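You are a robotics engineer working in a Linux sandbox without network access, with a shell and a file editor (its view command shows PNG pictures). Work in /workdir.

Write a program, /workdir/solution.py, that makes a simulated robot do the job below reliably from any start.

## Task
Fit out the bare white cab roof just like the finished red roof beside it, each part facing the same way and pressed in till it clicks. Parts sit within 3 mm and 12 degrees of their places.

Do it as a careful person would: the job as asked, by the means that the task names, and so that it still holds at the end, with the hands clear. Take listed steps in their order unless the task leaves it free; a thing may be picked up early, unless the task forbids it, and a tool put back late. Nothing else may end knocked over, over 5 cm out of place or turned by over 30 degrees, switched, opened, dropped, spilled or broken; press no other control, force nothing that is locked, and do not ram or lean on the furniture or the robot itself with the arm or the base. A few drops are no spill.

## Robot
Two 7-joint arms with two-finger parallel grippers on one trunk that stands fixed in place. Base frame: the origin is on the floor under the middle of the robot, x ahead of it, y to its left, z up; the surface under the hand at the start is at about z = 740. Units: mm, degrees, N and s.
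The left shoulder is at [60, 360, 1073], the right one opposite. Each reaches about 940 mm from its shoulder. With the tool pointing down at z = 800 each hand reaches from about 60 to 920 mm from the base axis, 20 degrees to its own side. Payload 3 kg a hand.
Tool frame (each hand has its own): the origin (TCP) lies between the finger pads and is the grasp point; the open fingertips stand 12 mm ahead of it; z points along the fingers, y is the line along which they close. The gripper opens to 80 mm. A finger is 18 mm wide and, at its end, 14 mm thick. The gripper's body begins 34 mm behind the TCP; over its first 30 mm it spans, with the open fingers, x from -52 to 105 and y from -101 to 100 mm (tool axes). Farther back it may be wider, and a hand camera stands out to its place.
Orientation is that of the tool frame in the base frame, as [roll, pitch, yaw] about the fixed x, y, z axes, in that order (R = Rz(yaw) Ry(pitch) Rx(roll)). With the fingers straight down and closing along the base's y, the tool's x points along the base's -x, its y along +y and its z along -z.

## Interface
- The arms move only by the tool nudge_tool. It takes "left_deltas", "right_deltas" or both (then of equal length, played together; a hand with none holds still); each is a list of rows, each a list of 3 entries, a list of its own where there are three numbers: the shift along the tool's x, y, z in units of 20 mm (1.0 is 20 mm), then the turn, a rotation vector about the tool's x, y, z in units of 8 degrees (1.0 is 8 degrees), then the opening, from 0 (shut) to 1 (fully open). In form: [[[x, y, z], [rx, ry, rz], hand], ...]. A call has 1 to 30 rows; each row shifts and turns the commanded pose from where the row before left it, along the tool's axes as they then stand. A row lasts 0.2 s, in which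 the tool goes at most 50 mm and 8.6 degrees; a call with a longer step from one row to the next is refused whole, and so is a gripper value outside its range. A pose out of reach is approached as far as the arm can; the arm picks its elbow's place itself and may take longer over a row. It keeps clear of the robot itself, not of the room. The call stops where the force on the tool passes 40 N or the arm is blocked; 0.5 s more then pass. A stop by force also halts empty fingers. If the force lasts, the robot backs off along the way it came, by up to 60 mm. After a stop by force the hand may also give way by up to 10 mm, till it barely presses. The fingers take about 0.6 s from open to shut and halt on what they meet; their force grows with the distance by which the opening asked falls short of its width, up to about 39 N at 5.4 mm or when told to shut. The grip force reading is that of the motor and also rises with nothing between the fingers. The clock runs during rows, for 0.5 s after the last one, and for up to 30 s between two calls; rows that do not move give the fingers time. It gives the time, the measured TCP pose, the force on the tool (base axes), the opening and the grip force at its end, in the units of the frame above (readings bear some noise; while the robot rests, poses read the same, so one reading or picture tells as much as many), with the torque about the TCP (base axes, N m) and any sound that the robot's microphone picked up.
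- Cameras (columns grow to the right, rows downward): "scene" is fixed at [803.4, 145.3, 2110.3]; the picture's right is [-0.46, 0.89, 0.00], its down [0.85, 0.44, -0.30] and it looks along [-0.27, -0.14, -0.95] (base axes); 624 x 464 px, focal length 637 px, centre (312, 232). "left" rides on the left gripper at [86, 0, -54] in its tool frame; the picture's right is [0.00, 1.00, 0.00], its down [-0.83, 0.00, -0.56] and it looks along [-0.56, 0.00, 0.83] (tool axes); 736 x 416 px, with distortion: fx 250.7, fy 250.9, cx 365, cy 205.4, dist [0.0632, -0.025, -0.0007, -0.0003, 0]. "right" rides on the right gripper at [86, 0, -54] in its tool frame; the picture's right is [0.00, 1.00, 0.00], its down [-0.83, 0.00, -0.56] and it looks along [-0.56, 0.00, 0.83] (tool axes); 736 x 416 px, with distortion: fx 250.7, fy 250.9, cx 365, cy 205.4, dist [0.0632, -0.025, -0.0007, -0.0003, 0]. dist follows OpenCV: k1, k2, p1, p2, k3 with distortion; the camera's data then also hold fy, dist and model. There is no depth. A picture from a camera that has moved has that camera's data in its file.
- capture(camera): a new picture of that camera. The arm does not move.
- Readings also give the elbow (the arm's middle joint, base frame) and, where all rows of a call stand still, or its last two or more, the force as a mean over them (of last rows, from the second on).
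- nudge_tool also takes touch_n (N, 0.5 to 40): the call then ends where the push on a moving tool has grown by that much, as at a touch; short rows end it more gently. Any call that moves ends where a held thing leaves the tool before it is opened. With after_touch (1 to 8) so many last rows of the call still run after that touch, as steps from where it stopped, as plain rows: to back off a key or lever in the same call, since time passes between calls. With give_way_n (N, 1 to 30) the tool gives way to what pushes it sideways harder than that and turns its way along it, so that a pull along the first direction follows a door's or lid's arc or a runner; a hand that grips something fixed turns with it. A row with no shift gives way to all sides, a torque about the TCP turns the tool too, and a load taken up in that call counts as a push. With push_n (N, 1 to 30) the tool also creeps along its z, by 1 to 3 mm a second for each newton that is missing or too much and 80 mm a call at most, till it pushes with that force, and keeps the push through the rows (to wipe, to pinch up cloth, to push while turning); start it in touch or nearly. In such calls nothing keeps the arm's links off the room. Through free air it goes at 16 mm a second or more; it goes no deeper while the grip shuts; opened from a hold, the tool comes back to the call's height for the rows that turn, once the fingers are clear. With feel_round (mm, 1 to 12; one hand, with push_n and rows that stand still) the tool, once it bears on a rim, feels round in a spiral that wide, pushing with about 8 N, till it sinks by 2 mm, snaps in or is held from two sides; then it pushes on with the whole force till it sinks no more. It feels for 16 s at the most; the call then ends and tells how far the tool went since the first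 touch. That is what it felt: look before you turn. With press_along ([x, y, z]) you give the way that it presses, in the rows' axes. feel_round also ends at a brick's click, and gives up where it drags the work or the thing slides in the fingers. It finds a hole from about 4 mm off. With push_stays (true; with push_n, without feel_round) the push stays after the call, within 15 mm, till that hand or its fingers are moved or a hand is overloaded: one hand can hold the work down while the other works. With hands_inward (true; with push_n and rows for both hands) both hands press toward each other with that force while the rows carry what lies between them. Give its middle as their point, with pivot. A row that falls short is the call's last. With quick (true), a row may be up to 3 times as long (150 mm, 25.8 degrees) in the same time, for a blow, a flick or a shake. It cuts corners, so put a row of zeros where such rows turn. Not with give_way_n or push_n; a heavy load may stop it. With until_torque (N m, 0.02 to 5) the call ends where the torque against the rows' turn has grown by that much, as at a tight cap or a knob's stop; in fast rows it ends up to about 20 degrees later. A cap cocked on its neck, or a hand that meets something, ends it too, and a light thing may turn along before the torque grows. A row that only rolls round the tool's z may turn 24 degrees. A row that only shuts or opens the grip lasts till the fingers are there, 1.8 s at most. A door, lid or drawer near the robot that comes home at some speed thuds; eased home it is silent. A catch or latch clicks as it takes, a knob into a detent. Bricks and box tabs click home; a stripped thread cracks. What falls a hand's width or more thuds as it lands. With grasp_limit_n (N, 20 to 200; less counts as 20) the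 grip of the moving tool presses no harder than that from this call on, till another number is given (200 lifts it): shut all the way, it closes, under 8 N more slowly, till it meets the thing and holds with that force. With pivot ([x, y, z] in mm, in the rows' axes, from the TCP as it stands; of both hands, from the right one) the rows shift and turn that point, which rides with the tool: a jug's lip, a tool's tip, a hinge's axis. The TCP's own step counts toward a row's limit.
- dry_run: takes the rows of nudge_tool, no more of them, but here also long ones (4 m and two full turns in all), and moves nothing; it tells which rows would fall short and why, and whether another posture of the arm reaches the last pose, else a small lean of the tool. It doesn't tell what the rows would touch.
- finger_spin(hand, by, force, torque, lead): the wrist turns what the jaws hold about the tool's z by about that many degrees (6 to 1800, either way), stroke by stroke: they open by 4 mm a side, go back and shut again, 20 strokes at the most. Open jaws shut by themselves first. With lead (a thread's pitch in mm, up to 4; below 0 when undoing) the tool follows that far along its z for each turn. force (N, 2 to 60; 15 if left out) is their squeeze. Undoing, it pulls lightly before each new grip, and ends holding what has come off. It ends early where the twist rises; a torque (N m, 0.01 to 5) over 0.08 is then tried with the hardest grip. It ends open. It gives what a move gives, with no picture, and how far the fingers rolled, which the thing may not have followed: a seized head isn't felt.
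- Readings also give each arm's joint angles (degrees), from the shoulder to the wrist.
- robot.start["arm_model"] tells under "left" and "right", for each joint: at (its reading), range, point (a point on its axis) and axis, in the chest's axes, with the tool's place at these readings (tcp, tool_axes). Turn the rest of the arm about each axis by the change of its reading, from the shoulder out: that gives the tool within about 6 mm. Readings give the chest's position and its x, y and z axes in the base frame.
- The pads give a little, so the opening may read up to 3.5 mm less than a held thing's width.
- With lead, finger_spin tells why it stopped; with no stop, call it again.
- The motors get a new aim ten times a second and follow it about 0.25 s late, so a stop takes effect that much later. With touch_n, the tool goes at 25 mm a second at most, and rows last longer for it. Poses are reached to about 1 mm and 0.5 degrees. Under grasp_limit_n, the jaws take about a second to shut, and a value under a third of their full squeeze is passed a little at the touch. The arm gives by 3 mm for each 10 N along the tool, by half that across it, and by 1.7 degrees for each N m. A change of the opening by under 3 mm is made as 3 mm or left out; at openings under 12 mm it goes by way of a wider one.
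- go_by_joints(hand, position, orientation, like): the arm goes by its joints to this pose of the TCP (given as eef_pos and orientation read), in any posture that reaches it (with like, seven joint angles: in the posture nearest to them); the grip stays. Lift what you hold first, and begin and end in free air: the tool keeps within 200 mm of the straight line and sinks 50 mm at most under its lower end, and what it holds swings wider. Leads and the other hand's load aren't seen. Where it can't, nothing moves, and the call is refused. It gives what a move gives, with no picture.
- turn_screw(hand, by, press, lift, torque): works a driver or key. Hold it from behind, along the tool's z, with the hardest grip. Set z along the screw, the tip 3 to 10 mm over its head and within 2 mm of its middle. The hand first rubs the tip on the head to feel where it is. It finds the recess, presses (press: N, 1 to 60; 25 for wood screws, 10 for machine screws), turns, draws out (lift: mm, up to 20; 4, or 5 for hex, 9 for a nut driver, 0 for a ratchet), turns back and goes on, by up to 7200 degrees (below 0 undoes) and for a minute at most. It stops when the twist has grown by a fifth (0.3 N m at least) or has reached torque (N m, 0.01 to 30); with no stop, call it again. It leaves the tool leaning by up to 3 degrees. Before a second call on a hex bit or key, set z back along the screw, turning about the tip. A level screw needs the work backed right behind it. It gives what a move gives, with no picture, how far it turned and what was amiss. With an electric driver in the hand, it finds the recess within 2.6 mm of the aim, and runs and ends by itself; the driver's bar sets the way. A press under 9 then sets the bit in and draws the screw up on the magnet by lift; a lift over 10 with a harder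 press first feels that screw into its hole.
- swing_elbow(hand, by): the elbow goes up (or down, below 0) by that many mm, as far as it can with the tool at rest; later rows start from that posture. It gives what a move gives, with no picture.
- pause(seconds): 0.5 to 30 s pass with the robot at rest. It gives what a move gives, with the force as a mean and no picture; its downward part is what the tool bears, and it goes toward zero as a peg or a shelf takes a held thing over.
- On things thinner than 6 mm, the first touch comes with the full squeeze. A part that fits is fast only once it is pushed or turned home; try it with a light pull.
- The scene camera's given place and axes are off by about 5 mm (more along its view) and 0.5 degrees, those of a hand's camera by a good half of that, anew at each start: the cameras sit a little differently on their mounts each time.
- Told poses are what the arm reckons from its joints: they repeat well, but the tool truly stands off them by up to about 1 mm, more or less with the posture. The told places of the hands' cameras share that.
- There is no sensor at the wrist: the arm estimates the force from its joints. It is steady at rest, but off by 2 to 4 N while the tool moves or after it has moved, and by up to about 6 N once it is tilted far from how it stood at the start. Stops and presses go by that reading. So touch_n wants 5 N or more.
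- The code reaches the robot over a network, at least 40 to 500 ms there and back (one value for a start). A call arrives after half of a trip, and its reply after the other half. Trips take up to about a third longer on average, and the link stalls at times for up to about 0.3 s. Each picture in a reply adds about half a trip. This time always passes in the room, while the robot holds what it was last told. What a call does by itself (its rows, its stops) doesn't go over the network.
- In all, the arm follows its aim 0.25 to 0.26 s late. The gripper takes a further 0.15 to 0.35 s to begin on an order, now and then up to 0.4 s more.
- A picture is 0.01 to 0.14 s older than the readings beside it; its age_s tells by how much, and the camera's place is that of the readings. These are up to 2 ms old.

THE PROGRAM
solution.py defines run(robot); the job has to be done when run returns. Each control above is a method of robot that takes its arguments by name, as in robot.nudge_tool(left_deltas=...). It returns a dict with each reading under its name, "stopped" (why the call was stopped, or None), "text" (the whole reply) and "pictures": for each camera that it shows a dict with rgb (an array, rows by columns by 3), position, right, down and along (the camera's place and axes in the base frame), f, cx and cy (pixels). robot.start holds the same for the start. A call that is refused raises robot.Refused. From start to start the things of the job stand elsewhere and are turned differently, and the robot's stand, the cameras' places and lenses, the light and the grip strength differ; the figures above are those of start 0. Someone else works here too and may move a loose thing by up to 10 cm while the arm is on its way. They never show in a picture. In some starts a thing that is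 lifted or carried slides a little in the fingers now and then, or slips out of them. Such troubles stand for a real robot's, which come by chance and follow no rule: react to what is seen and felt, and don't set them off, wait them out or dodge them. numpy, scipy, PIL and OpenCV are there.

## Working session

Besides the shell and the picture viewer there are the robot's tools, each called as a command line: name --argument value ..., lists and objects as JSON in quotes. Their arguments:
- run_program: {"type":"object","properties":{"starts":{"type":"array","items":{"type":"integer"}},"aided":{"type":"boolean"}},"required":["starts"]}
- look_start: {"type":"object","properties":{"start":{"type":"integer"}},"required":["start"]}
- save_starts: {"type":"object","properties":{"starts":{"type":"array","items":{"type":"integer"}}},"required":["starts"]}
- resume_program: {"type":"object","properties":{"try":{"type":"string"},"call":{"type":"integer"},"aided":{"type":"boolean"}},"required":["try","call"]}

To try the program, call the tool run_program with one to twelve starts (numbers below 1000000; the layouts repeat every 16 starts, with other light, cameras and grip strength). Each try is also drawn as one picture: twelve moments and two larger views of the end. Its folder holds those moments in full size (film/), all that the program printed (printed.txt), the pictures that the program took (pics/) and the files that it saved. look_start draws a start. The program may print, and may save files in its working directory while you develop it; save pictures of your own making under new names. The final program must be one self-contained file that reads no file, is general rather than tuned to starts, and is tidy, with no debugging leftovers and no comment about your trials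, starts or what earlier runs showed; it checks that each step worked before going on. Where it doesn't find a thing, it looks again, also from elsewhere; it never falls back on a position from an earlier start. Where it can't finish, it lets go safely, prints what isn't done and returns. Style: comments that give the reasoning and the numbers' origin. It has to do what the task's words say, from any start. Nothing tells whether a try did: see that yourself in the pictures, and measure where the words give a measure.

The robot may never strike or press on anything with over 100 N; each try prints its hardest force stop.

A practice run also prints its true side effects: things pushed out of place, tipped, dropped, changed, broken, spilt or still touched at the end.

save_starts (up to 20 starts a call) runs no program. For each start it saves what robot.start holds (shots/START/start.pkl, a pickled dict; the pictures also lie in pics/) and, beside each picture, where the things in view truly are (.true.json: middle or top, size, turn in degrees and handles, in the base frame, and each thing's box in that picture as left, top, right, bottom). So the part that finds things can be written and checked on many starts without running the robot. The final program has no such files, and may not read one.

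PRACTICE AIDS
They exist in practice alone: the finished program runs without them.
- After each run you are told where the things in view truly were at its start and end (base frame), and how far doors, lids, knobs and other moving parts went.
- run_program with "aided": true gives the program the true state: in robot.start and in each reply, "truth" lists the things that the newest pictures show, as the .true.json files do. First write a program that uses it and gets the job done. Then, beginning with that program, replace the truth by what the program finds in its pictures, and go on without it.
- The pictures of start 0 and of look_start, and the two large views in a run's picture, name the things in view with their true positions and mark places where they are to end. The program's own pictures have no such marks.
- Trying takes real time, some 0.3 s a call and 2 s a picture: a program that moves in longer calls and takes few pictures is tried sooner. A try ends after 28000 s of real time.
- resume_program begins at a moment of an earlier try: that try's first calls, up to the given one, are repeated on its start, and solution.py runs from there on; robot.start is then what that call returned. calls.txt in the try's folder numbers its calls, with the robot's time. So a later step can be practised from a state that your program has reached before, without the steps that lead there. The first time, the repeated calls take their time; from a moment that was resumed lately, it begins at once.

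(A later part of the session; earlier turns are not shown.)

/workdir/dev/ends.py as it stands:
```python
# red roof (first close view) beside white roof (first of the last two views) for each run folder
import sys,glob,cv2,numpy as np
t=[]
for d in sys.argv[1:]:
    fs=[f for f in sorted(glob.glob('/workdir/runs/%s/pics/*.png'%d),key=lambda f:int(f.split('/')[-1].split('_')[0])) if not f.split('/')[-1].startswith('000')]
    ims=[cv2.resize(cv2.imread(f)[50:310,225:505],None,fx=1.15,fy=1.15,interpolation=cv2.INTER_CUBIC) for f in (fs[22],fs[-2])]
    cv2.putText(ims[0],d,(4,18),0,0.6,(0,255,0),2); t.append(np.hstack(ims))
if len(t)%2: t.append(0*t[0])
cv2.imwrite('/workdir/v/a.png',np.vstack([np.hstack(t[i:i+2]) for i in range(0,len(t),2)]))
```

```bash
cd /workdir; sed -n 1,420p solution.py
```

```text
"""Fit out the bare white cab roof like the finished red one beside it.

The hand cameras find both roofs, the two blocks and the loose parts by matching
drawn models against the pictures, and the red roof tells which part goes into
which socket and which way it faces.  A part that lies down cannot be stood up by
one hand without that hand meeting the table, so one hand lifts it by its peg and
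passes it to the other, which takes it by its head and presses it in.

Units are mm, degrees, N and s.  A pose is a 4 x 4 matrix in the base frame.
"""
import copy
import re
from collections import Counter, namedtuple
from contextlib import suppress
from functools import cached_property
from itertools import product

import cv2
import numpy as np
from numpy.linalg import inv, norm
from scipy import fft, ndimage
from scipy.optimize import least_squares
from scipy.spatial import ConvexHull
from scipy.spatial.transform import Rotation

# ------------------------------------------------------------------ geometry

X, Y, Z = np.eye(3)


def unit(vector):
    return np.asarray(vector, float) / norm(vector)


def shift(vector):
    pose = np.eye(4)
    pose[:len(vector), 3] = vector
    return pose


def turn(axis, degrees=None):
    """A turn about an axis, or by a rotation vector in degrees."""
    pose = np.eye(4)
    vector = np.asarray(axis, float) if degrees is None else unit(axis) * degrees
    pose[:3, :3] = Rotation.from_rotvec(vector, degrees=True).as_matrix()
    return pose


def frame(origin, z, y):
    """The pose at origin with this z axis and its y axis as near to y as may be."""
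    z = unit(z)
    x = unit(np.cross(y, z))
    pose = shift(origin)
    pose[:3, :3] = np.column_stack([x, np.cross(z, x), z])
    return pose


def swing(start, end):
    """The shortest turn that takes one direction to another."""
    axis = np.cross(start, end)
    return turn(axis if norm(axis) > 1e-9 else X, angle(start, end))


def angle(a, b):
    return np.degrees(np.arccos(np.clip(unit(a) @ unit(b), -1, 1)))


def heading(vector):
    return np.degrees(np.arctan2(vector[1], vector[0]))


def apply(pose, points):
    return np.asarray(points, float) @ pose[:3, :3].T + pose[:3, 3]


def apart(a, b):
    """Distance between two points, seen from above."""
    return norm(np.asarray(a)[:2] - np.asarray(b)[:2])


def downward(yaw=0.0, tilt=0.0):
    """Fingers down, camera toward the robot at yaw 0; tilt raises the camera's side."""
    return turn(Z, yaw) @ turn(Y, 180 + tilt)


# -------------------------------------------------------------------- models
# Every thing is a list of convex pieces.  The sizes were measured in close
# pictures of the hand cameras, to about half a millimetre.

TABLE = 740.0
BLOCK_TOP, ROOF_TOP = TABLE + 18, TABLE + 40
CATCH = 2.5  # a part stands this high in its socket till it clicks
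Piece = namedtuple("Piece", "corners faces colour")  # faces: (corners, normal) of flat sides


def box(xs, ys, zs, colour="dark"):
    corners = np.array([[x, y, z] for x in xs for y in ys for z in zs], float)
    faces = [(corners[corners[:, k] == side], sign * np.eye(3)[k])
             for k, sides in enumerate((xs, ys, zs)) for side, sign in zip(sides, (-1, 1))]
    return Piece(corners, faces, colour)


def stack(layers, axis, colour, flat_ends=True):
    faces = [(layers[0], -axis), (layers[-1], axis)] if flat_ends else []
    return Piece(np.vstack(layers), faces, colour)


def lathe(axis, centre, rings, colour, flat_ends=True):
    """A round piece from rings of (place along the axis, radius)."""
    angles = np.linspace(0, 2 * np.pi, 20, endpoint=False)[:, None]
    circle = np.cos(angles) * X + np.sin(angles) * np.cross(axis, X)
    layers = [np.array(centre) + place * axis + radius * circle for place, radius in rings]
    return stack(layers, axis, colour, flat_ends)


def slab(layers, colour):
    """A piece with rounded corners from layers of (z, xs, ys, corner radius)."""
    angles = np.radians([a + quarter for quarter in (0, 90, 180, 270) for a in (0, 30, 60, 90)])
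    right, back = np.repeat([1, 0, 0, 1], 4), np.repeat([1, 1, 0, 0], 4)
    rings = [np.column_stack([np.where(right, xs[1] - r, xs[0] + r) + r * np.cos(angles),
                              np.where(back, ys[1] - r, ys[0] + r) + r * np.sin(angles),
                              np.full(16, z)]) for z, xs, ys, r in layers]
    return stack(rings, Z, colour)


def mark(corners, normal, colour="dark"):
    """A flat patch on the side of a thing."""
    corners = np.array(corners, float)
    return Piece(corners, [(corners, unit(normal))], colour)


def moved(pieces, pose):
    return [Piece(apply(pose, piece.corners),
                  [(apply(pose, corners), pose[:3, :3] @ normal) for corners, normal in piece.faces],
                  piece.colour) for piece in pieces]


def corners_of(pieces):
    return np.vstack([piece.corners for piece in pieces])


def surface_of(pieces, spacing):
    """Points all over the pieces, about that far apart."""
    points = []
    for piece in pieces:
        if len(piece.faces) != 1:
            for a, b, c in piece.corners[ConvexHull(piece.corners).simplices]:
                count = int(max(norm(a - b), norm(b - c), norm(c - a)) / spacing) + 1
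                i, j = np.tril_indices(count + 1)
                points.append(a + np.outer(i / count, b - a) + np.outer(j / count, c - b))
    points = np.vstack(points)
    return points[np.unique(np.round(points / spacing), axis=0, return_index=True)[1]]


# A part's own frame has its origin where it sits on the roof, z up and its front
# toward -y.  Its first piece is its peg.
PEG_LENGTH = 8.0
FLAT_PEG = box((-3.5, 3.5), (-2, 2), (-PEG_LENGTH, 0))
ROUND_PEG = lathe(Z, (0, 0, 0), [(-PEG_LENGTH, 2.5), (0, 2.5)], "dark")


def lamp_pieces(colour):
    axis = (0, 0, 13)
    housing = lathe(Y, axis, [(-3.8, 8.6), (3, 8)], colour)
    back = lathe(Y, axis, [(3, 8), (5, 5.5), (6.5, 2.5)], colour)
    rim = lathe(Y, axis, [(-6.5, 7.8), (-6, 9), (-3.8, 9)], "chrome")
    return [FLAT_PEG, box((-6, 6), (-4, 4), (0, 4.3)), rim, mark(*rim.faces[0], "lens"),
            housing._replace(corners=np.vstack([housing.corners, back.corners]))]


def horn_pieces(length, tab):
    axis, mouth = (0, 0, 12), 7 - length
    flare = [(mouth + (-4 - mouth) * share, radius)
             for share, radius in ((0, 7), (0.2, 5), (0.5, 3.5), (1, 2.4))]
    return [FLAT_PEG, box((-7, 7), (-7, 7), (0, 5.5)), box((-4, 4), (-tab, -7), (0, 3)),
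            lathe(Y, axis, [(-4, 6), (6, 6)], "light"),
            *[lathe(Y, axis, flare[k:k + 2], "light", False) for k in range(3)]]


BEACON_PIECES = [ROUND_PEG, lathe(Z, (0, 0, 0), [(0, 8), (5.5, 8)], "dark"),
                 lathe(Z, (0, 0, 0), [(5.5, 7), (17, 6.8), (20.5, 5), (23, 1.5)], "orange", False)]
AERIAL_PIECES = [ROUND_PEG, lathe(Z, (0, 0, 0), [(0, 6), (18, 5)], "dark"),
                 lathe(Z, (0, 0, 0), [(18, 1.2), (72, 1.2)], "chrome", False),
                 lathe(Z, (0, 0, 0), [(72, 2.2), (78, 2.2)], "dark", False)]
COOLER_PIECES = [box((-7.8, 7.8), (-11.8, 11.8), (-PEG_LENGTH, 0)),
                 slab([(0, (-18, 18), (-24, 24), 4), (12, (-18, 18), (-24, 24), 4),
                       (15, (-16.5, 16.5), (-22.5, 22.5), 3)], "light"),
                 *[mark([(x, 4.03 * slot + y, 15) for x in (-12, 12) for y in (-1.1, 1.1)], Z)
                   for slot in range(-4, 5)]]


class Kind:
    """A sort of part.

    colour   what sets it off from the table
    socket   the sort of socket that takes it
    alike    the turns about z that leave its look and its peg unchanged
    rests    the directions, in its own frame, that point down when it is laid out
    falls    further such directions after a fall
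    grip     height of the TCP over its seat when a hand has it by the head
    widths   what the jaws then hold across x and across y; 0 where they would not hold
    """

    def __init__(self, name, pieces, colour, socket, alike, rests, falls, grip, widths):
        self.name, self.pieces, self.colour, self.socket = name, pieces, colour, socket
        self.alike, self.rests, self.falls, self.widths = alike, rests, falls, widths
        corners = corners_of(pieces)
        self.middle = (corners.min(0) + corners.max(0)) / 2
        self.surface = surface_of(pieces, 1.0)
        # Its pose in the frame of a tool that has it by the head, the camera on either side.
        # On the tall, round parts the tool may also lean, which adds 40 mm to the arm's reach.
        leans = (0, -12, 12) if socket == "small" else (0,)
        self.holds = [inv(shift(grip * Z) @ downward(jaws + flip, lean))
                      for jaws, width in zip((90, 0), widths) if width for flip in (0, 180) for lean in leans]

    def width(self, hold):
        return abs(hold[1, :2]) @ self.widths

    def lying(self, down):
        """Its pose when it rests that way on z = 0, its middle over the origin."""
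        pose = swing(down, -Z) @ shift(-self.middle)
        return shift([0, 0, -apply(pose, corners_of(self.pieces))[:, 2].min()]) @ pose

    def placings(self, level, fallen):
        """The poses to try for it at the origin, in turns that move its ends by 3.5 mm."""
        rests = [self.lying(down) for down in self.rests + (self.falls if fallen else [])]
        if level > TABLE:
            # Its peg may stand in a block's hole, or on the catch of a socket.
            rests.append(shift([*-self.middle[:2], CATCH if level == ROOF_TOP else 0]))
        poses = []
        for rest in rests:
            radius = norm(apply(rest, self.surface)[:, :2], axis=1).max()
            is_round = self.socket == "small" and abs(rest[2, 2]) > 0.99
            yaws = np.linspace(0, 360, 1 if is_round else int(2 * np.pi * radius / 3.5), endpoint=False)
            poses += [turn(Z, yaw) @ rest for yaw in yaws]
        return poses


# The rests after a fall are the stable faces of each model's convex hull.
LAMP = dict(socket="flat", alike=(0,), grip=16, widths=(0, 13),
            rests=[-Y], falls=[(0, 1, -0.07), (1, 0.15, -0.15), (-1, 0.15, -0.15), -Z])
HORN = dict(colour="light", socket="flat", alike=(0,), rests=[X, -X], grip=19, widths=(12, 0))
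ROUND = dict(socket="small", alike=range(0, 360, 45))
KINDS = [
    Kind("yellow lamp", lamp_pieces("yellow"), "yellow", **LAMP),
    Kind("black lamp", lamp_pieces("dark"), None, **LAMP),
    Kind("short horn", horn_pieces(33, 10.5), falls=[(0, -0.48, -0.88), Y], **HORN),
    Kind("long horn", horn_pieces(49, 16.5), falls=[(0, -0.31, -0.95)], **HORN),
    Kind("cooler", COOLER_PIECES, "light", "large", (0, 180), rests=[-Z], falls=[X, (0.62, 0, -0.79)],
         grip=15, widths=(36, 48)),
    Kind("beacon", BEACON_PIECES, "orange", rests=[(1, 0, 0.1)], falls=[-Z], grip=19, widths=(14, 0), **ROUND),
    Kind("aerial", AERIAL_PIECES, None, rests=[], falls=[(1, 0, 0.05), -Z], grip=47, widths=(2.4, 0), **ROUND),
]

# A roof's frame has its origin in the middle of its top and its windscreen toward -y.
SOCKET_SIZES = {"flat": (8.8, 5.7), "large": (17.4, 25.2), "small": (6.8, 6.8)}
SOCKETS = [((x, y, 0), sort) for x, y, sort in [
    (-51, -34.5, "flat"), (-17, -34.5, "flat"), (17, -34.5, "flat"), (51, -34.5, "flat"),
    (-51, 33.4, "flat"), (51, 33.4, "flat"), (0, 21.3, "large"),
    (-68, 71.2, "small"), (17, 71.2, "small"), (68, 71.2, "small")]]


def roof_pieces(colour):
    """The body, the visor under the windscreen, and the windscreen's two panes."""
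    body = slab([(-40, (-88, 88), (-70, 84), 1), (-24, (-88, 88), (-70, 84), 1),
                 (0, (-84.5, 84.5), (-47, 84), 1)], colour)
    panes = [mark([(side * x, y, z) for x in (6, 68) for y, z in ((-58, -9), (-67, -20))], Z - Y)
             for side in (-1, 1)]
    return [body, box((-76, 76), (-83.5, -70), (-29, -26)), *panes]


ROOF_SURFACE = surface_of(roof_pieces("light"), 2.0)
BLOCK_PIECES = [box((-43.5, 43.5), (-66, 66), (-18, 0), "tan")]
BLOCK_SURFACE = surface_of(BLOCK_PIECES, 2.0)


def finger_pieces(opening):
    """Both fingers in the tool frame: 14 thick at the pad, 25 from 22 behind the TCP."""
    pieces = []
    for side in (-1, 1):
        for rows in ([(12, 9, 0, 14), (-6, 9, 0, 14)],
                     [(-6, 10.5, 0, 15), (-22, 10.5, 10, 25), (-34, 10.5, 10, 25)]):
            corners = [[x, side * (opening / 2 + y), z]
                       for z, half, *ys in rows for x in (-half, half) for y in ys]
            pieces.append(Piece(np.array(corners, float), [], "light"))
    return pieces


def hand_boxes(opening):
    """The room a hand needs as it advances: rows of (least x, most x, most |y|, most z).

    The pads, three steps of the widening fingers, the palm, the box opposite the camera,
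    the camera, its bracket, the palm's thick back, the wrist.  Found by touching a knob.
    """
    half = opening / 2
    return np.array([(-9, 9, half + 14, 12), (-10.5, 10.5, half + 18, -6), (-10.5, 10.5, half + 21, -11),
                     (-10.5, 10.5, half + 25, -16), (-18, 18, 102, -33), (-54, 0, 18, -44),
                     (76, 106, 18, -51), (0, 110, 24, -62), (-32, 32, 102, -62), (-48, 48, 48, -105)])


# ------------------------------------------------------------------ pictures

# The hand camera in the tool frame as the data sheet gives it (x right, y down, z ahead).
CAMERA_MOUNT = frame((86, 0, -54.4), (-0.562, 0, 0.827), (-0.827, 0, -0.562))


def read_pose(reply, hand):
    pose = shift(reply[hand + "_eef_pos"])
    pose[:3, :3] = Rotation.from_euler("xyz", reply[hand + "_orientation"], degrees=True).as_matrix()
    return pose


class View:
    """A picture of a hand camera.  It gains from any later calibration of that hand."""

    def __init__(self, picture, hand, tool, opening):
        self.rgb, self.lens = np.asarray(picture["rgb"]), picture
        self.hand, self.tool = hand, tool
        # The palm fills the last 20 rows; the fingers are masked with 8 px to spare.
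        self.clear = np.zeros(self.rgb.shape[:2], np.uint8)
        self.clear[2:-22, 2:-2] = 1
        for piece in moved(finger_pieces(max(opening, 0)), tool):
            self.hide(piece.corners, 8)

    def hide(self, corners, spare):
        outline = cv2.convexHull(self.project(corners).astype(np.int32))
        cv2.fillConvexPoly(self.clear, outline, 0)
        cv2.polylines(self.clear, [outline], True, 0, 2 * spare)

    def behind(self, solids, height):
        """This view without what the solids hide of a level plane."""
        view = copy.copy(self)
        view.clear = self.clear.copy()
        for points in solids:
            if points[:, 2].max() > height:
                view.hide(np.maximum(points, [-np.inf, -np.inf, height]), 1)
        return view

    @property
    def eye(self):
        return (self.tool @ self.hand.mount)[:3, 3]

    def project(self, points, mount=None):
        local = apply(inv(self.tool @ (self.hand.mount if mount is None else mount)), points)
        # The clip keeps the lens polynomial from folding far points back into the picture.
        depth = np.maximum(local[..., 2], 1e-3)
        x, y = np.clip(local[..., 0] / depth, -1.7, 1.7), np.clip(local[..., 1] / depth, -1.1, 1.1)
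        k1, k2, p1, p2, k3 = self.lens["dist"]
        r2 = x * x + y * y
        radial = 1 + r2 * (k1 + r2 * (k2 + r2 * k3))
        u = x * radial + 2 * p1 * x * y + p2 * (r2 + 2 * x * x)
        v = y * radial + p1 * (r2 + 2 * y * y) + 2 * p2 * x * y
        return np.stack([self.lens["f"] * u + self.lens["cx"],
                         self.lens["fy"] * v + self.lens["cy"]], -1)

    def sample(self, points):
        """Colours at a grid of points, and which of them the camera sees."""
        pixels = self.project(points).astype(np.float32)
        return (cv2.remap(self.rgb, pixels, None, cv2.INTER_CUBIC, borderMode=cv2.BORDER_REPLICATE),
                cv2.remap(self.clear, pixels, None, cv2.INTER_NEAREST))

    def sees(self, points):
        return self.sample(np.reshape(points, (1, -1, 3)))[1].mean()


class Grid:
    """Square cells on the xy plane of a pose, centred on its origin."""

    def __init__(self, pose, half, cell):
        self.pose, self.cell = pose, cell
        self.half = np.ceil(np.broadcast_to(half, 2) / cell).astype(int)
        self.shape = tuple(2 * self.half[::-1] + 1)

    def point(self, column, row):
        x, y = (column - self.half[0]) * self.cell, (row - self.half[1]) * self.cell
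        return apply(self.pose, np.stack([x, y, np.zeros_like(x)], -1))

    @cached_property
    def points(self):
        return self.point(*np.indices(self.shape)[::-1])

    def cells(self, points):
        return apply(inv(self.pose), points)[..., :2] / self.cell + self.half


def ramp(values, zero, one):
    return np.clip((values - zero) / (one - zero), 0, 1)


def colour_share(rgb, colour):
    """How well each pixel fits a colour, from 0 to 1.

    Measured green/red and blue/red: red 0.2, 0.16; orange 0.55, 0.1; yellow 0.78, 0.06;
    tan 0.74, 0.47; greys 1, 1.  Lights and cameras move these by under a tenth.  The
    table and the black parts stay under 75 of 255, all else lies over 110.
    """
    red, green, blue = np.moveaxis(rgb.astype(np.float32) + 1, -1, 0)
    lit = ramp(np.maximum(red, green), 70, 110)
    green, blue = green / red, blue / red
    if colour == "dark":
        return 1 - lit
    if colour == "lit":
        return lit
    if colour in ("light", "chrome"):
        return lit * ramp(blue, 0.6, 0.75)
    if colour == "tan":
        return lit * ramp(blue, 0.27, 0.37) * ramp(blue, 0.72, 0.6) * ramp(green, 0.55, 0.65)
    if colour == "red":
        return ramp(red, 50, 80) * ramp(green, 0.45, 0.33)
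    if colour == "yellow":
        return lit * ramp(blue, 0.42, 0.28) * ramp(green, 0.56, 0.68)
    if colour == "orange":
        return lit * ramp(blue, 0.42, 0.28) * ramp(green, 0.78, 0.66) * ramp(green, 0.3, 0.4)
    return np.zeros_like(lit)


def gradients(image):
    image = cv2.GaussianBlur(np.log(image + np.float32(20)), (0, 0), 0.7)
    return [cv2.Sobel(image, cv2.CV_32F, *order, scale=1 / 8) for order in ((1, 0), (0, 1))]
```

```bash
cd /workdir; sed -n 420,900p solution.py
```

```text
def doubled(gx, gy):
    """Gradients with their angles doubled, which ignores the darker side, and their squares."""
    xx, yy, xy = (a * b if a.ndim == 2 else cv2.transform(a * b, np.full((1, 3), 1 / 3))
                  for a, b in ((gx, gx), (gy, gy), (gx, gy)))
    return np.array([xx - yy, 2 * xy]), xx + yy


def seen_edges(rgb, seen):
    """Edge directions in a picture, of length near 1 on any edge that stands out of the grain.

    In the logarithm the faint outline of a black part on the dark table counts like any
    other.  Soft shadows are wide, gentle slopes, and are taken away as such.
    """
    directions, power = doubled(*[g - cv2.GaussianBlur(np.clip(g, -0.04, 0.04), (0, 0), 3)
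                                  for g in gradients(rgb)])
    grain = 2 * np.sqrt(np.median(power[seen > 0])) if seen.any() else 1
    return directions / (power + np.clip(grain, 0.008, 0.04) ** 2)


def drawn_edges(shades):
    """Edge directions in a drawing, thin and of equal weight, their lengths summing to 1."""
    directions, power = doubled(*gradients(shades))
    scale = cv2.dilate(power, np.ones((3, 3))) + 0.08 ** 2
    return directions / (scale * max((power / scale).sum(), 1))


def evidence(view, grid, colour):
    """What a view shows on a grid: edges, darkness, the colour sought and white; and where it sees."""
    rgb, seen = view.sample(grid.points)
    layers = [*seen_edges(rgb, seen), *[colour_share(rgb, each) - 0.5 for each in ("dark", colour, "light")]]
    return np.float32(layers) * seen, seen


def drawing(pieces, eye, grid):
    """The pieces as seen from eye, thrown onto the grid's plane.

    Returns a picture with another shade for each side, and a map of the pieces.
    """
    shades, labels = np.zeros(grid.shape, np.uint8), np.zeros(grid.shape, np.uint8)
    to_grid = inv(grid.pose)
    source = apply(to_grid, eye)

    def outline(corners):
        local = apply(to_grid, corners)
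        flat = source[:2] + (local - source)[:, :2] * source[2] / (source[2] - local[:, 2:])
        return cv2.convexHull(np.round((flat / grid.cell + grid.half) * 16).astype(np.int32))

    # Far pieces are painted first and marks, which have but one face, last.
    for k, piece in sorted(enumerate(pieces), key=lambda item: (
            len(item[1].faces) == 1, -norm(item[1].corners.mean(0) - eye))):
        facing = [face for face in piece.faces if face[1] @ (eye - face[0][0]) > 0]
        if len(piece.faces) == 1 and not facing:
            continue
        shade, hull = 60 if piece.colour == "dark" else 150, outline(piece.corners)
        cv2.fillConvexPoly(shades, hull, shade, cv2.LINE_AA, 4)
        cv2.fillConvexPoly(labels, hull, k + 1, cv2.LINE_8, 4)
        for corners, normal in facing:
            cv2.fillConvexPoly(shades, outline(corners), shade * (1 + 0.7 * max(normal[2], 0)), cv2.LINE_AA, 4)
    return shades, labels


def template(pieces, eye, grid, colour):
    """Weights for the evidence, and a constant, such that a perfect fit scores 1.

    Edges earn the score.  It is cut by the share of the thing that has the wrong
    colour, and by the share of a rim round it that has its own colour, since a
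    thing of this size must end there.
    """
    shades, labels = drawing(pieces, eye, grid)
    colours = np.array([""] + [piece.colour for piece in pieces])
    dark, own, lens = ((colours == each)[labels] for each in ("dark", colour, "lens"))
    rim = cv2.dilate(labels, np.ones((9, 9))).astype(bool) & ~cv2.dilate(labels, np.ones((3, 3))).astype(bool)
    # A colour that shows on less than a quarter of the thing counts for less.
    area = np.count_nonzero(labels)
    shown = min(4 * own.sum() / area, 1) ** 2
    shares = ((dark, 0.9 - 0.6 * shown), (own, 0.6 * shown), (rim, 0.3), (lens, lens.sum() / area))
    weights = [mask * weight / max(mask.sum(), 1) for mask, weight in shares]
    layers = [*drawn_edges(shades), weights[0], weights[1] - weights[2], weights[3]]
    return np.float32(layers), -0.5 * sum(weight.sum() for weight in weights)


class Correlator:
    """Scores a template at every place where it lies wholly within the evidence."""

    def __init__(self, layers):
        self.shape = np.array(layers.shape[1:])
        self.padded = [fft.next_fast_len(length, True) for length in self.shape]
        self.spectrum = fft.rfft2(layers, self.padded)

    def scores(self, weights, constant):
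        spectrum = fft.fft(fft.rfft(weights, self.padded[1]), self.padded[0], axis=1)
        rows, columns = self.shape - weights.shape[1:] + 1
        return fft.irfft2((self.spectrum * spectrum.conj()).sum(0), self.padded)[:rows, :columns] + constant


def peak(scores):
    """The best score and its column and row, refined by parabolas through its neighbours."""
    row, column = np.unravel_index(scores.argmax(), scores.shape)
    return scores[row, column], column + vertex(scores[row], column), row + vertex(scores[:, column], row)


def vertex(values, k):
    if not 0 < k < len(values) - 1:
        return 0.0
    before, at, after = values[k - 1:k + 2]
    return 0.5 * (after - before) / max(2 * at - before - after, 1e-9)


Fit = namedtuple("Fit", "score pose")


def match(views, pieces, colour, plane, poses, reach, cell):
    """For each pose, its best fit in all the views when slid along the plane by up to reach.

    Each view is resampled onto the plane, where sliding a thing merely slides its
    image, so that one drawing and one correlation try every place at once.
    """
    size = max(np.abs(apply(inv(plane) @ pose, corners_of(pieces))).max() for pose in poses)
    tall = max(np.abs(apply(inv(plane) @ pose, corners_of(pieces))[:, 2]).max() for pose in poses)
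    small = Grid(plane, size + tall + 6 * cell, cell)
    slides = Grid(plane, reach, cell)
    large = Grid(plane, (small.half + slides.half - 0.5) * cell, cell)
    shown = [(view.eye, Correlator(evidence(view, large, colour)[0])) for view in views]
    fits = []
    for pose in poses:
        placed = moved(pieces, pose)
        scores = [picture.scores(*template(placed, eye, small, colour)) for eye, picture in shown]
        score, column, row = peak(np.mean(scores, 0))
        fits.append(Fit(score, shift(slides.point(column, row) - plane[:3, 3]) @ pose))
    return fits


def best(fits):
    return max(fits, key=lambda fit: fit.score)


def turned(pose, centre, yaws, axis=Z):
    return [shift(centre) @ turn(axis, yaw) @ shift(-centre) @ pose for yaw in yaws]


def mosaic(views, grid, colour):
    """The mean evidence of the views on a grid; near views that look straight down count most."""
    total, weights = 0, 1e-9
    for view in views:
        layers, seen = evidence(view, grid, colour)
        weight = seen * np.float32(200 / norm(grid.points - view.eye, axis=-1)) ** 6
        total, weights = total + layers * weight, weights + weight
    return total / weights


def scan(mosaics, grid, pieces, colour, poses, count):
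    """The best few separate fits in a mosaic.  The poses are for a thing at the origin.

    What also fits in a second, earlier mosaic is not new, and is marked down by as much.
    """
    size = max(np.abs(apply(pose, corners_of(pieces))[:, :2]).max() for pose in poses)
    small = Grid(shift(grid.pose[2, 3] * Z), size + 6 * grid.cell, grid.cell)
    pictures = [Correlator(np.pad(layers, [(0, 0), (small.half[1],) * 2, (small.half[0],) * 2]))
                for layers in mosaics]
    top, which = np.full(grid.shape, -np.inf), np.zeros(grid.shape, int)
    for k, pose in enumerate(poses):
        weights = template(moved(pieces, pose), 1e5 * Z, small, colour)
        scores, *earlier = [picture.scores(*weights) for picture in pictures]
        scores -= sum(np.maximum(cv2.dilate(each, np.ones((3, 3))), 0) for each in earlier)
        which[scores > top] = k
        top = np.maximum(top, scores)
    rows, columns = np.nonzero(top == ndimage.maximum_filter(top, int(1.5 * size / grid.cell)))
    order = np.argsort(-top[rows, columns])[:count]
    return [Fit(top[row, column], shift(grid.point(column, row)[:2]) @ poses[which[row, column]])
            for row, column in zip(rows[order], columns[order])]


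# ------------------------------------------------------------ finding things

def find_sockets(views, grid):
    """The roof pose that puts the most dark spots with light surroundings on its sockets."""
    light = mosaic(views, grid, "light")[3] + 0.5
    spots = {}
    for sort, size in SOCKET_SIZES.items():
        around = np.ones((int(max(size) / grid.cell) + 5,) * 2)
        closed = cv2.morphologyEx(light, cv2.MORPH_CLOSE, around)
        spots[sort] = cv2.GaussianBlur(closed * (closed - light), (0, 0), 2.5 / grid.cell)
    white = cv2.blur(light, (int(110 / grid.cell),) * 2)
    fits = []
    for yaw in range(0, 360, 3):
        total = 0
        for place, sort in SOCKETS:
            step = np.float32(shift(apply(turn(Z, yaw), place) / -grid.cell)[:2, [0, 1, 3]])
            total = total + cv2.warpAffine(np.minimum(spots[sort], 0.3) / 0.3, step, grid.shape[::-1])
        score, column, row = peak(total / len(SOCKETS) * white)
        fits.append(Fit(score, shift(grid.point(column, row)) @ turn(Z, yaw)))
    return best(fits)


def socket_pixel(view, roof, socket):
    """Where a view shows the middle of an open socket near its expected place, or None."""
    place, sort = socket
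    size = np.array(SOCKET_SIZES[sort])
    grid = Grid(roof @ shift(place), size / 2 + 9, 0.33)
    rgb, seen = view.sample(grid.points)
    grey = rgb.mean(-1)
    white = np.percentile(grey, 70)
    if white < 110:
        return None
    depth = 1 - grey / white
    labels, count = ndimage.label((depth > 0.25) | (seen == 0))
    for k in range(1, count + 1):
        spot = labels == k
        cut_off = spot.sum() > spot[1:-1, 1:-1].sum() or not seen[spot].all()
        if not cut_off and 0.5 < spot.sum() * grid.cell ** 2 / size.prod() < 1.4:
            weight = ramp(depth, 0.08, 0.38) * ndimage.binary_dilation(spot, iterations=3)
            return view.project(grid.point(*ndimage.center_of_mass(weight)[::-1]))
    return None


def calibrate(hand, straight, turned_views, roof):
    """Fit the camera's mount and the roof's pose to the sockets seen from several sides.

    A mount is off by up to 6 mm and a degree, more than a peg forgives.  Its error can be
    told from the roof's only in views with the hand turned, so each of those has to show
    half the sockets.  Returns the roof's pose, or None if the fit is poor.
    """
    for _ in range(2):
        sightings = [(view, socket[0], pixel) for view in straight + turned_views for socket in SOCKETS
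                     if (pixel := socket_pixel(view, roof, socket)) is not None]
        if len(sightings) < 15:
            return None

        def unpack(x):
            return (shift(x[:3]) @ CAMERA_MOUNT @ turn(x[3:6]), roof @ shift(x[6:9]) @ turn(Z, x[9]))

        def errors(x):
            mount, pose = unpack(x)
            misses = [view.project(apply(pose, place), mount) - pixel for view, place, pixel in sightings]
            return np.concatenate([*misses, [0.5 * (pose[2, 3] - ROOF_TOP)]])

        result = least_squares(errors, np.zeros(10), loss="soft_l1", f_scale=0.5)
        hand.mount, roof = unpack(result.x)
    counts = Counter(view for view, _, _ in sightings)
    # A sound fit leaves about 0.2 px.
    sound = np.median(np.abs(result.fun)) < 0.6 and all(2 * counts[view] >= len(SOCKETS) for view in turned_views)
    return roof if sound else None


def nearest_views(views, points, count):
    """The views that show most of these points, from near by and from above."""
    middle = np.mean(points, 0)

    def merit(view):
        ray = view.eye - middle
        return view.sees(points) ** 3 * ray[2] / (ray @ ray)

    ranked = sorted(views, key=merit, reverse=True)[:count]
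    return [view for view in ranked if merit(view) >= 0.3 * merit(ranked[0])]


def refine(views, pieces, colour, pose, step, reach, cell):
    """Polish a fit: its place, and its turn about the vertical within two steps."""
    corners = apply(pose, corners_of(pieces))
    centre = (corners.min(0) + corners.max(0)) / 2
    yaws = step * np.arange(-2, 3)
    scores = [fit.score for fit in match(views, pieces, colour, shift(centre),
                                         turned(pose, centre, yaws), reach, cell)]
    k = int(np.argmax(scores))
    poses = turned(pose, centre, [yaws[k] + step * vertex(scores, k)])
    return match(views, pieces, colour, shift(centre), poses, reach, cell)[0]


def find_large(views, area, pieces, colour, top, count):
    """Fits of a roof or of blocks in an area, best first."""
    grid = Grid(shift([*area.centre, top]), area.half, 3.0)
    poses = [shift(top * Z) @ turn(Z, yaw) for yaw in range(0, 360, 5)]
    fits = []
    for rough in scan([mosaic(views, grid, colour)], grid, pieces, colour, poses, count + 1):
        near = nearest_views(views, Grid(rough.pose, 60, 20).points.reshape(-1, 3), 4)
        # From above, front and back look much alike, so both are tried in perspective.
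        fit = best([refine(near, pieces, colour, rough.pose @ turn(Z, yaw), 3, 24, 1.5) for yaw in (0, 180)])
        fits.append(refine(near, pieces, colour, fit.pose, 0.7, 4, 1.0))
    return sorted(fits, key=lambda fit: -fit.score)[:count]


Area = namedtuple("Area", "centre half")


def fit_part(views, kind, colour, place, placings, reach, cell):
    """The best fit of a part near a place, in one of these poses."""
    tries = [shift(place) @ pose for pose in placings]
    fits = match(views, kind.pieces, colour, shift(place + 8 * Z), tries, reach, cell)
    fits.sort(key=lambda fit: -fit.score)
    return best([refine(views, kind.pieces, colour, fit.pose, 3, 2.5, cell) for fit in fits[:3]])


def fit_new_part(surveys, kind, colour, place, placings):
    """A part's fit in the first of the surveys, marked down by what it scores in the others."""
    around = Grid(shift(place + 7 * Z), 12, 6).points.reshape(-1, 3)
    latest, *earlier = [nearest_views(views, around, 3) for views in surveys]
    score, pose = fit_part(latest, kind, colour, place, placings, 16, 0.8)
    for views in earlier:
        score -= max(match(views, kind.pieces, colour, shift(place + 8 * Z), [pose], 2, 0.8)[0].score, 0)
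    return Fit(score, pose)


def seen_roof(view, roof, sockets):
    """The roof's pose as the open sockets in one view put it, or None if they disagree.

    The first socket has to be among them, and counts most.
    """
    pixels = [socket_pixel(view, roof, socket) for socket in sockets]
    found = [(socket[0], pixel) for socket, pixel in zip(sockets, pixels) if pixel is not None]
    if pixels[0] is None or 3 * len(found) < len(sockets):
        return None

    def errors(x):
        pose = roof @ shift(x[:2]) @ turn(Z, x[2])
        misses = [view.project(apply(pose, place)) - pixel for place, pixel in found]
        return np.concatenate([3 * misses[0], *misses, [x[2]]])

    result = least_squares(errors, np.zeros(3), loss="soft_l1")
    return roof @ shift(result.x[:2]) @ turn(Z, result.x[2]) if np.median(np.abs(result.fun)) < 2 else None


# ---------------------------------------------------------------------- arms

class Trouble(Exception):
    """A step did not work; the job goes on from a fresh look."""


class Hand:
    def __init__(self, name, start):
        self.name, self.side = name, 1 if name == "left" else -1
        self.shoulder = np.array([60, 360 * self.side, 1073])  # from the data sheet
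        self.mount = CAMERA_MOUNT
        self.opening = min(start[name + "_gripper_width"], 80)
        self.holds = None  # (kind, its pose in the tool frame)
        self.home = shift([450, 470 * self.side, 1000]) @ downward()  # clear of the other arm's work

    def wrist(self, pose):
        """A pose's lean from the vertical as a rotation vector, and its yaw.

        The last joint turns 164 degrees either way.  The yaw is counted from the middle
        of that range, 45 degrees off the arm's own direction, and that middle comes last.
        """
        lean = swing(-Z, pose[:3, 2])
        middle = heading(pose[:3, 3] - self.shoulder) - 45 * self.side
        yaw = heading(-(inv(lean) @ pose)[:3, 0]) - middle
        return Rotation.from_matrix(lean[:3, :3]).as_rotvec(degrees=True), (yaw + 180) % 360 - 180, middle

    def reaches(self, pose):
        """Whether a near upright pose is in reach and well away from the other hand's home.

        The wrist gets 790 from the shoulder; some of that and of the last joint is spared.
        """
        wrist = apply(pose, -200 * Z)
        return (190 < apart(wrist, self.shoulder) < 778 and wrist[1] * self.side > -240
                and abs(self.wrist(pose)[1]) < 154)

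    def drawn_in(self, pose, reach=765):
        """A pose, moved toward the shoulder as far as the arm's length demands."""
        outward = (apply(pose, -200 * Z) - self.shoulder) * (1, 1, 0)
        return shift(-unit(outward) * max(norm(outward) - reach, 0)) @ pose

    def above(self, pose):
        """A pose, drawn back along the fingers to a height where the hand can cross the table.

        There it and its load clear the aerial on a roof, 118 over the table, by 25 mm.
        """
        hanging = apply(self.holds[1], self.holds[0].surface)[:, 2].max() if self.holds else 0
        missing = TABLE + 143 + max(hanging, 12) - pose[2, 3]
        return self.drawn_in(pose @ shift(missing / pose[2, 2] * Z), 778) if missing > 0 else pose

    def path(self, start, goal, count):
        """Poses along the straight line, turning the way round that the wrist allows."""
        (lean0, yaw0, middle0), (lean1, yaw1, middle1) = self.wrist(start), self.wrist(goal)
        return [shift(start[:3, 3] + share * (goal - start)[:3, 3]) @ turn(lean0 + share * (lean1 - lean0))
                @ downward(yaw0 + middle0 + share * (yaw1 + middle1 - yaw0 - middle0))
                for share in np.arange(1, count + 1) / count]


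def rows_through(start, poses, opening):
    """The rows of nudge_tool that lead through the poses (20 mm and 8 degrees a unit)."""
    rows = []
    for pose in poses:
        step, start = inv(start) @ pose, pose
        spin = Rotation.from_matrix(step[:3, :3]).as_rotvec(degrees=True)
        rows.append([(step[:3, 3] / 20).tolist(), (spin / 8).tolist(), float(opening / 80)])
    return rows


class Arms:
    """Moves, grips and pictures, each checked."""

    def __init__(self, robot):
        self.robot, self.reply, self.clicked = robot, robot.start, False
        self.hands = self.left, self.right = Hand("left", robot.start), Hand("right", robot.start)

    def other(self, hand):
        return self.right if hand is self.left else self.left

    def pose(self, hand):
        return read_pose(self.reply, hand.name)

    def width(self, hand):
        return self.reply[hand.name + "_gripper_width"]

    def call(self, control, **arguments):
        try:
            self.reply = control(**arguments)
        except self.robot.Refused as refusal:
            raise Trouble(f"a move was refused: {refusal}") from refusal

    def play(self, paths, **options):
        """Run the hands along their paths; returns why the robot stopped early, if it did."""
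        rows = {hand.name + "_deltas": rows_through(self.pose(hand), path, hand.opening)
                for hand, path in paths.items()}
        for first in range(0, max(map(len, rows.values())), 30):
            self.call(self.robot.nudge_tool, **options,
                      **{name: each[first:first + 30] for name, each in rows.items()})
            self.clicked |= bool(re.search("heard:.*snap", self.reply["text"]))
            if self.reply["stopped"]:
                break
        self.check_loads()
        return self.reply["stopped"]

    def steps(self, goals, pace):
        """Paths of equal length in rows of at most pace mm and 8.2 degrees (8.6 are allowed)."""
        count = int(max(norm((goal - self.pose(hand))[:3, 3]) for hand, goal in goals.items()) / pace) + 1
        while True:
            paths = {hand: hand.path(self.pose(hand), goal, count) for hand, goal in goals.items()}
            largest = max(8 * norm(row[1]) for hand, path in paths.items()
                          for row in rows_through(self.pose(hand), path, 0))
            if largest <= 8.2:
                return paths
            count = int(count * largest / 8.2) + 1

    def move(self, goals):
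        """Move through free air and come to rest; at half the pace with a part, lest it be flung."""
        paths = self.steps(goals, 22 if any(hand.holds for hand in goals) else 45)
        stopped = self.play({hand: path + path[-1:] for hand, path in paths.items()})
        # Fingers that only brushed a thing are also told that it has left them; the width decides.
        if stopped and "left the tool" not in stopped:
            raise Trouble(f"a move was stopped: {stopped}")

    def go(self, hand, goal, tolerance=8.0):
        """Move one hand till it is within so many mm, and half as many degrees, of its goal.

        Rows count along the tool's own axes, so a long move ends a few mm off.
        """
        def miss():
            error = inv(self.pose(hand)) @ goal
            return max(norm(error[:3, 3]), 2 * np.degrees(Rotation.from_matrix(error[:3, :3]).magnitude()))

        for _ in range(3):
            if miss() > tolerance:
                self.move({hand: goal})
        if miss() > tolerance + 2:
            raise Trouble(f"the {hand.name} hand fell short of its goal")

    def withdraw(self, hand):
        self.go(hand, hand.above(self.pose(hand)))

    def travel(self, hand, goal, tolerance=8.0):
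        """Back out along the fingers, cross over, and advance along them to the goal."""
        self.withdraw(hand)
        self.go(hand, hand.above(goal))
        self.go(hand, goal, tolerance)

    def go_home(self, hand):
        """Get out of the other hand's way, and raise an elbow that has drifted aside."""
        self.travel(hand, hand.home)
        if abs(self.reply[hand.name + "_joint angles"][2]) > 30:
            with suppress(Trouble):  # if that is refused, the arm works on as it stands
                self.call(self.robot.go_by_joints, hand=hand.name, position=hand.home[:3, 3].tolist(),
                          orientation=[180, 0, 180], like=[0, -20, 0, 150, 0, 50, 0])

    def creep(self, hand, goal, force=7):
        """Move slowly till a touch; returns how far short of the goal that left the hand.

        The force reading strays by up to 4 N in a move, so a touch has to be firmer than that.
        """
```

```bash
cd /workdir; python3 dev/ends.py 024_start215 024_start216 024_start217 024_start218 024_start223 024_start212 024_start214 024_start210; cat runs/024_start210/printed.txt; ls runs/024_start210/pics | head -100 | grep png | tr '\n' ' '
```

```text
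the left camera could not be calibrated
the left camera could not be calibrated
All parts have clicked in.
000_left.png 000_right.png 000_scene.png 002_left.png 003_right.png 006_left.png 007_right.png 009_left.png 010_right.png 012_left.png 013_right.png 016_left.png 017_right.png 019_left.png 020_right.png 023_left.png 024_right.png 028_left.png 031_left.png 036_left.png 041_left.png 047_left.png 048_right.png 050_left.png 051_right.png 054_left.png 055_right.png 057_left.png 058_right.png 060_left.png 061_right.png 064_left.png 065_right.png 067_left.png 068_right.png 072_left.png 076_left.png 081_left.png 086_left.png 091_left.png 092_right.png 095_left.png 096_right.png 098_left.png 099_right.png 101_left.png 102_right.png 105_left.png 106_right.png 108_left.png 
```

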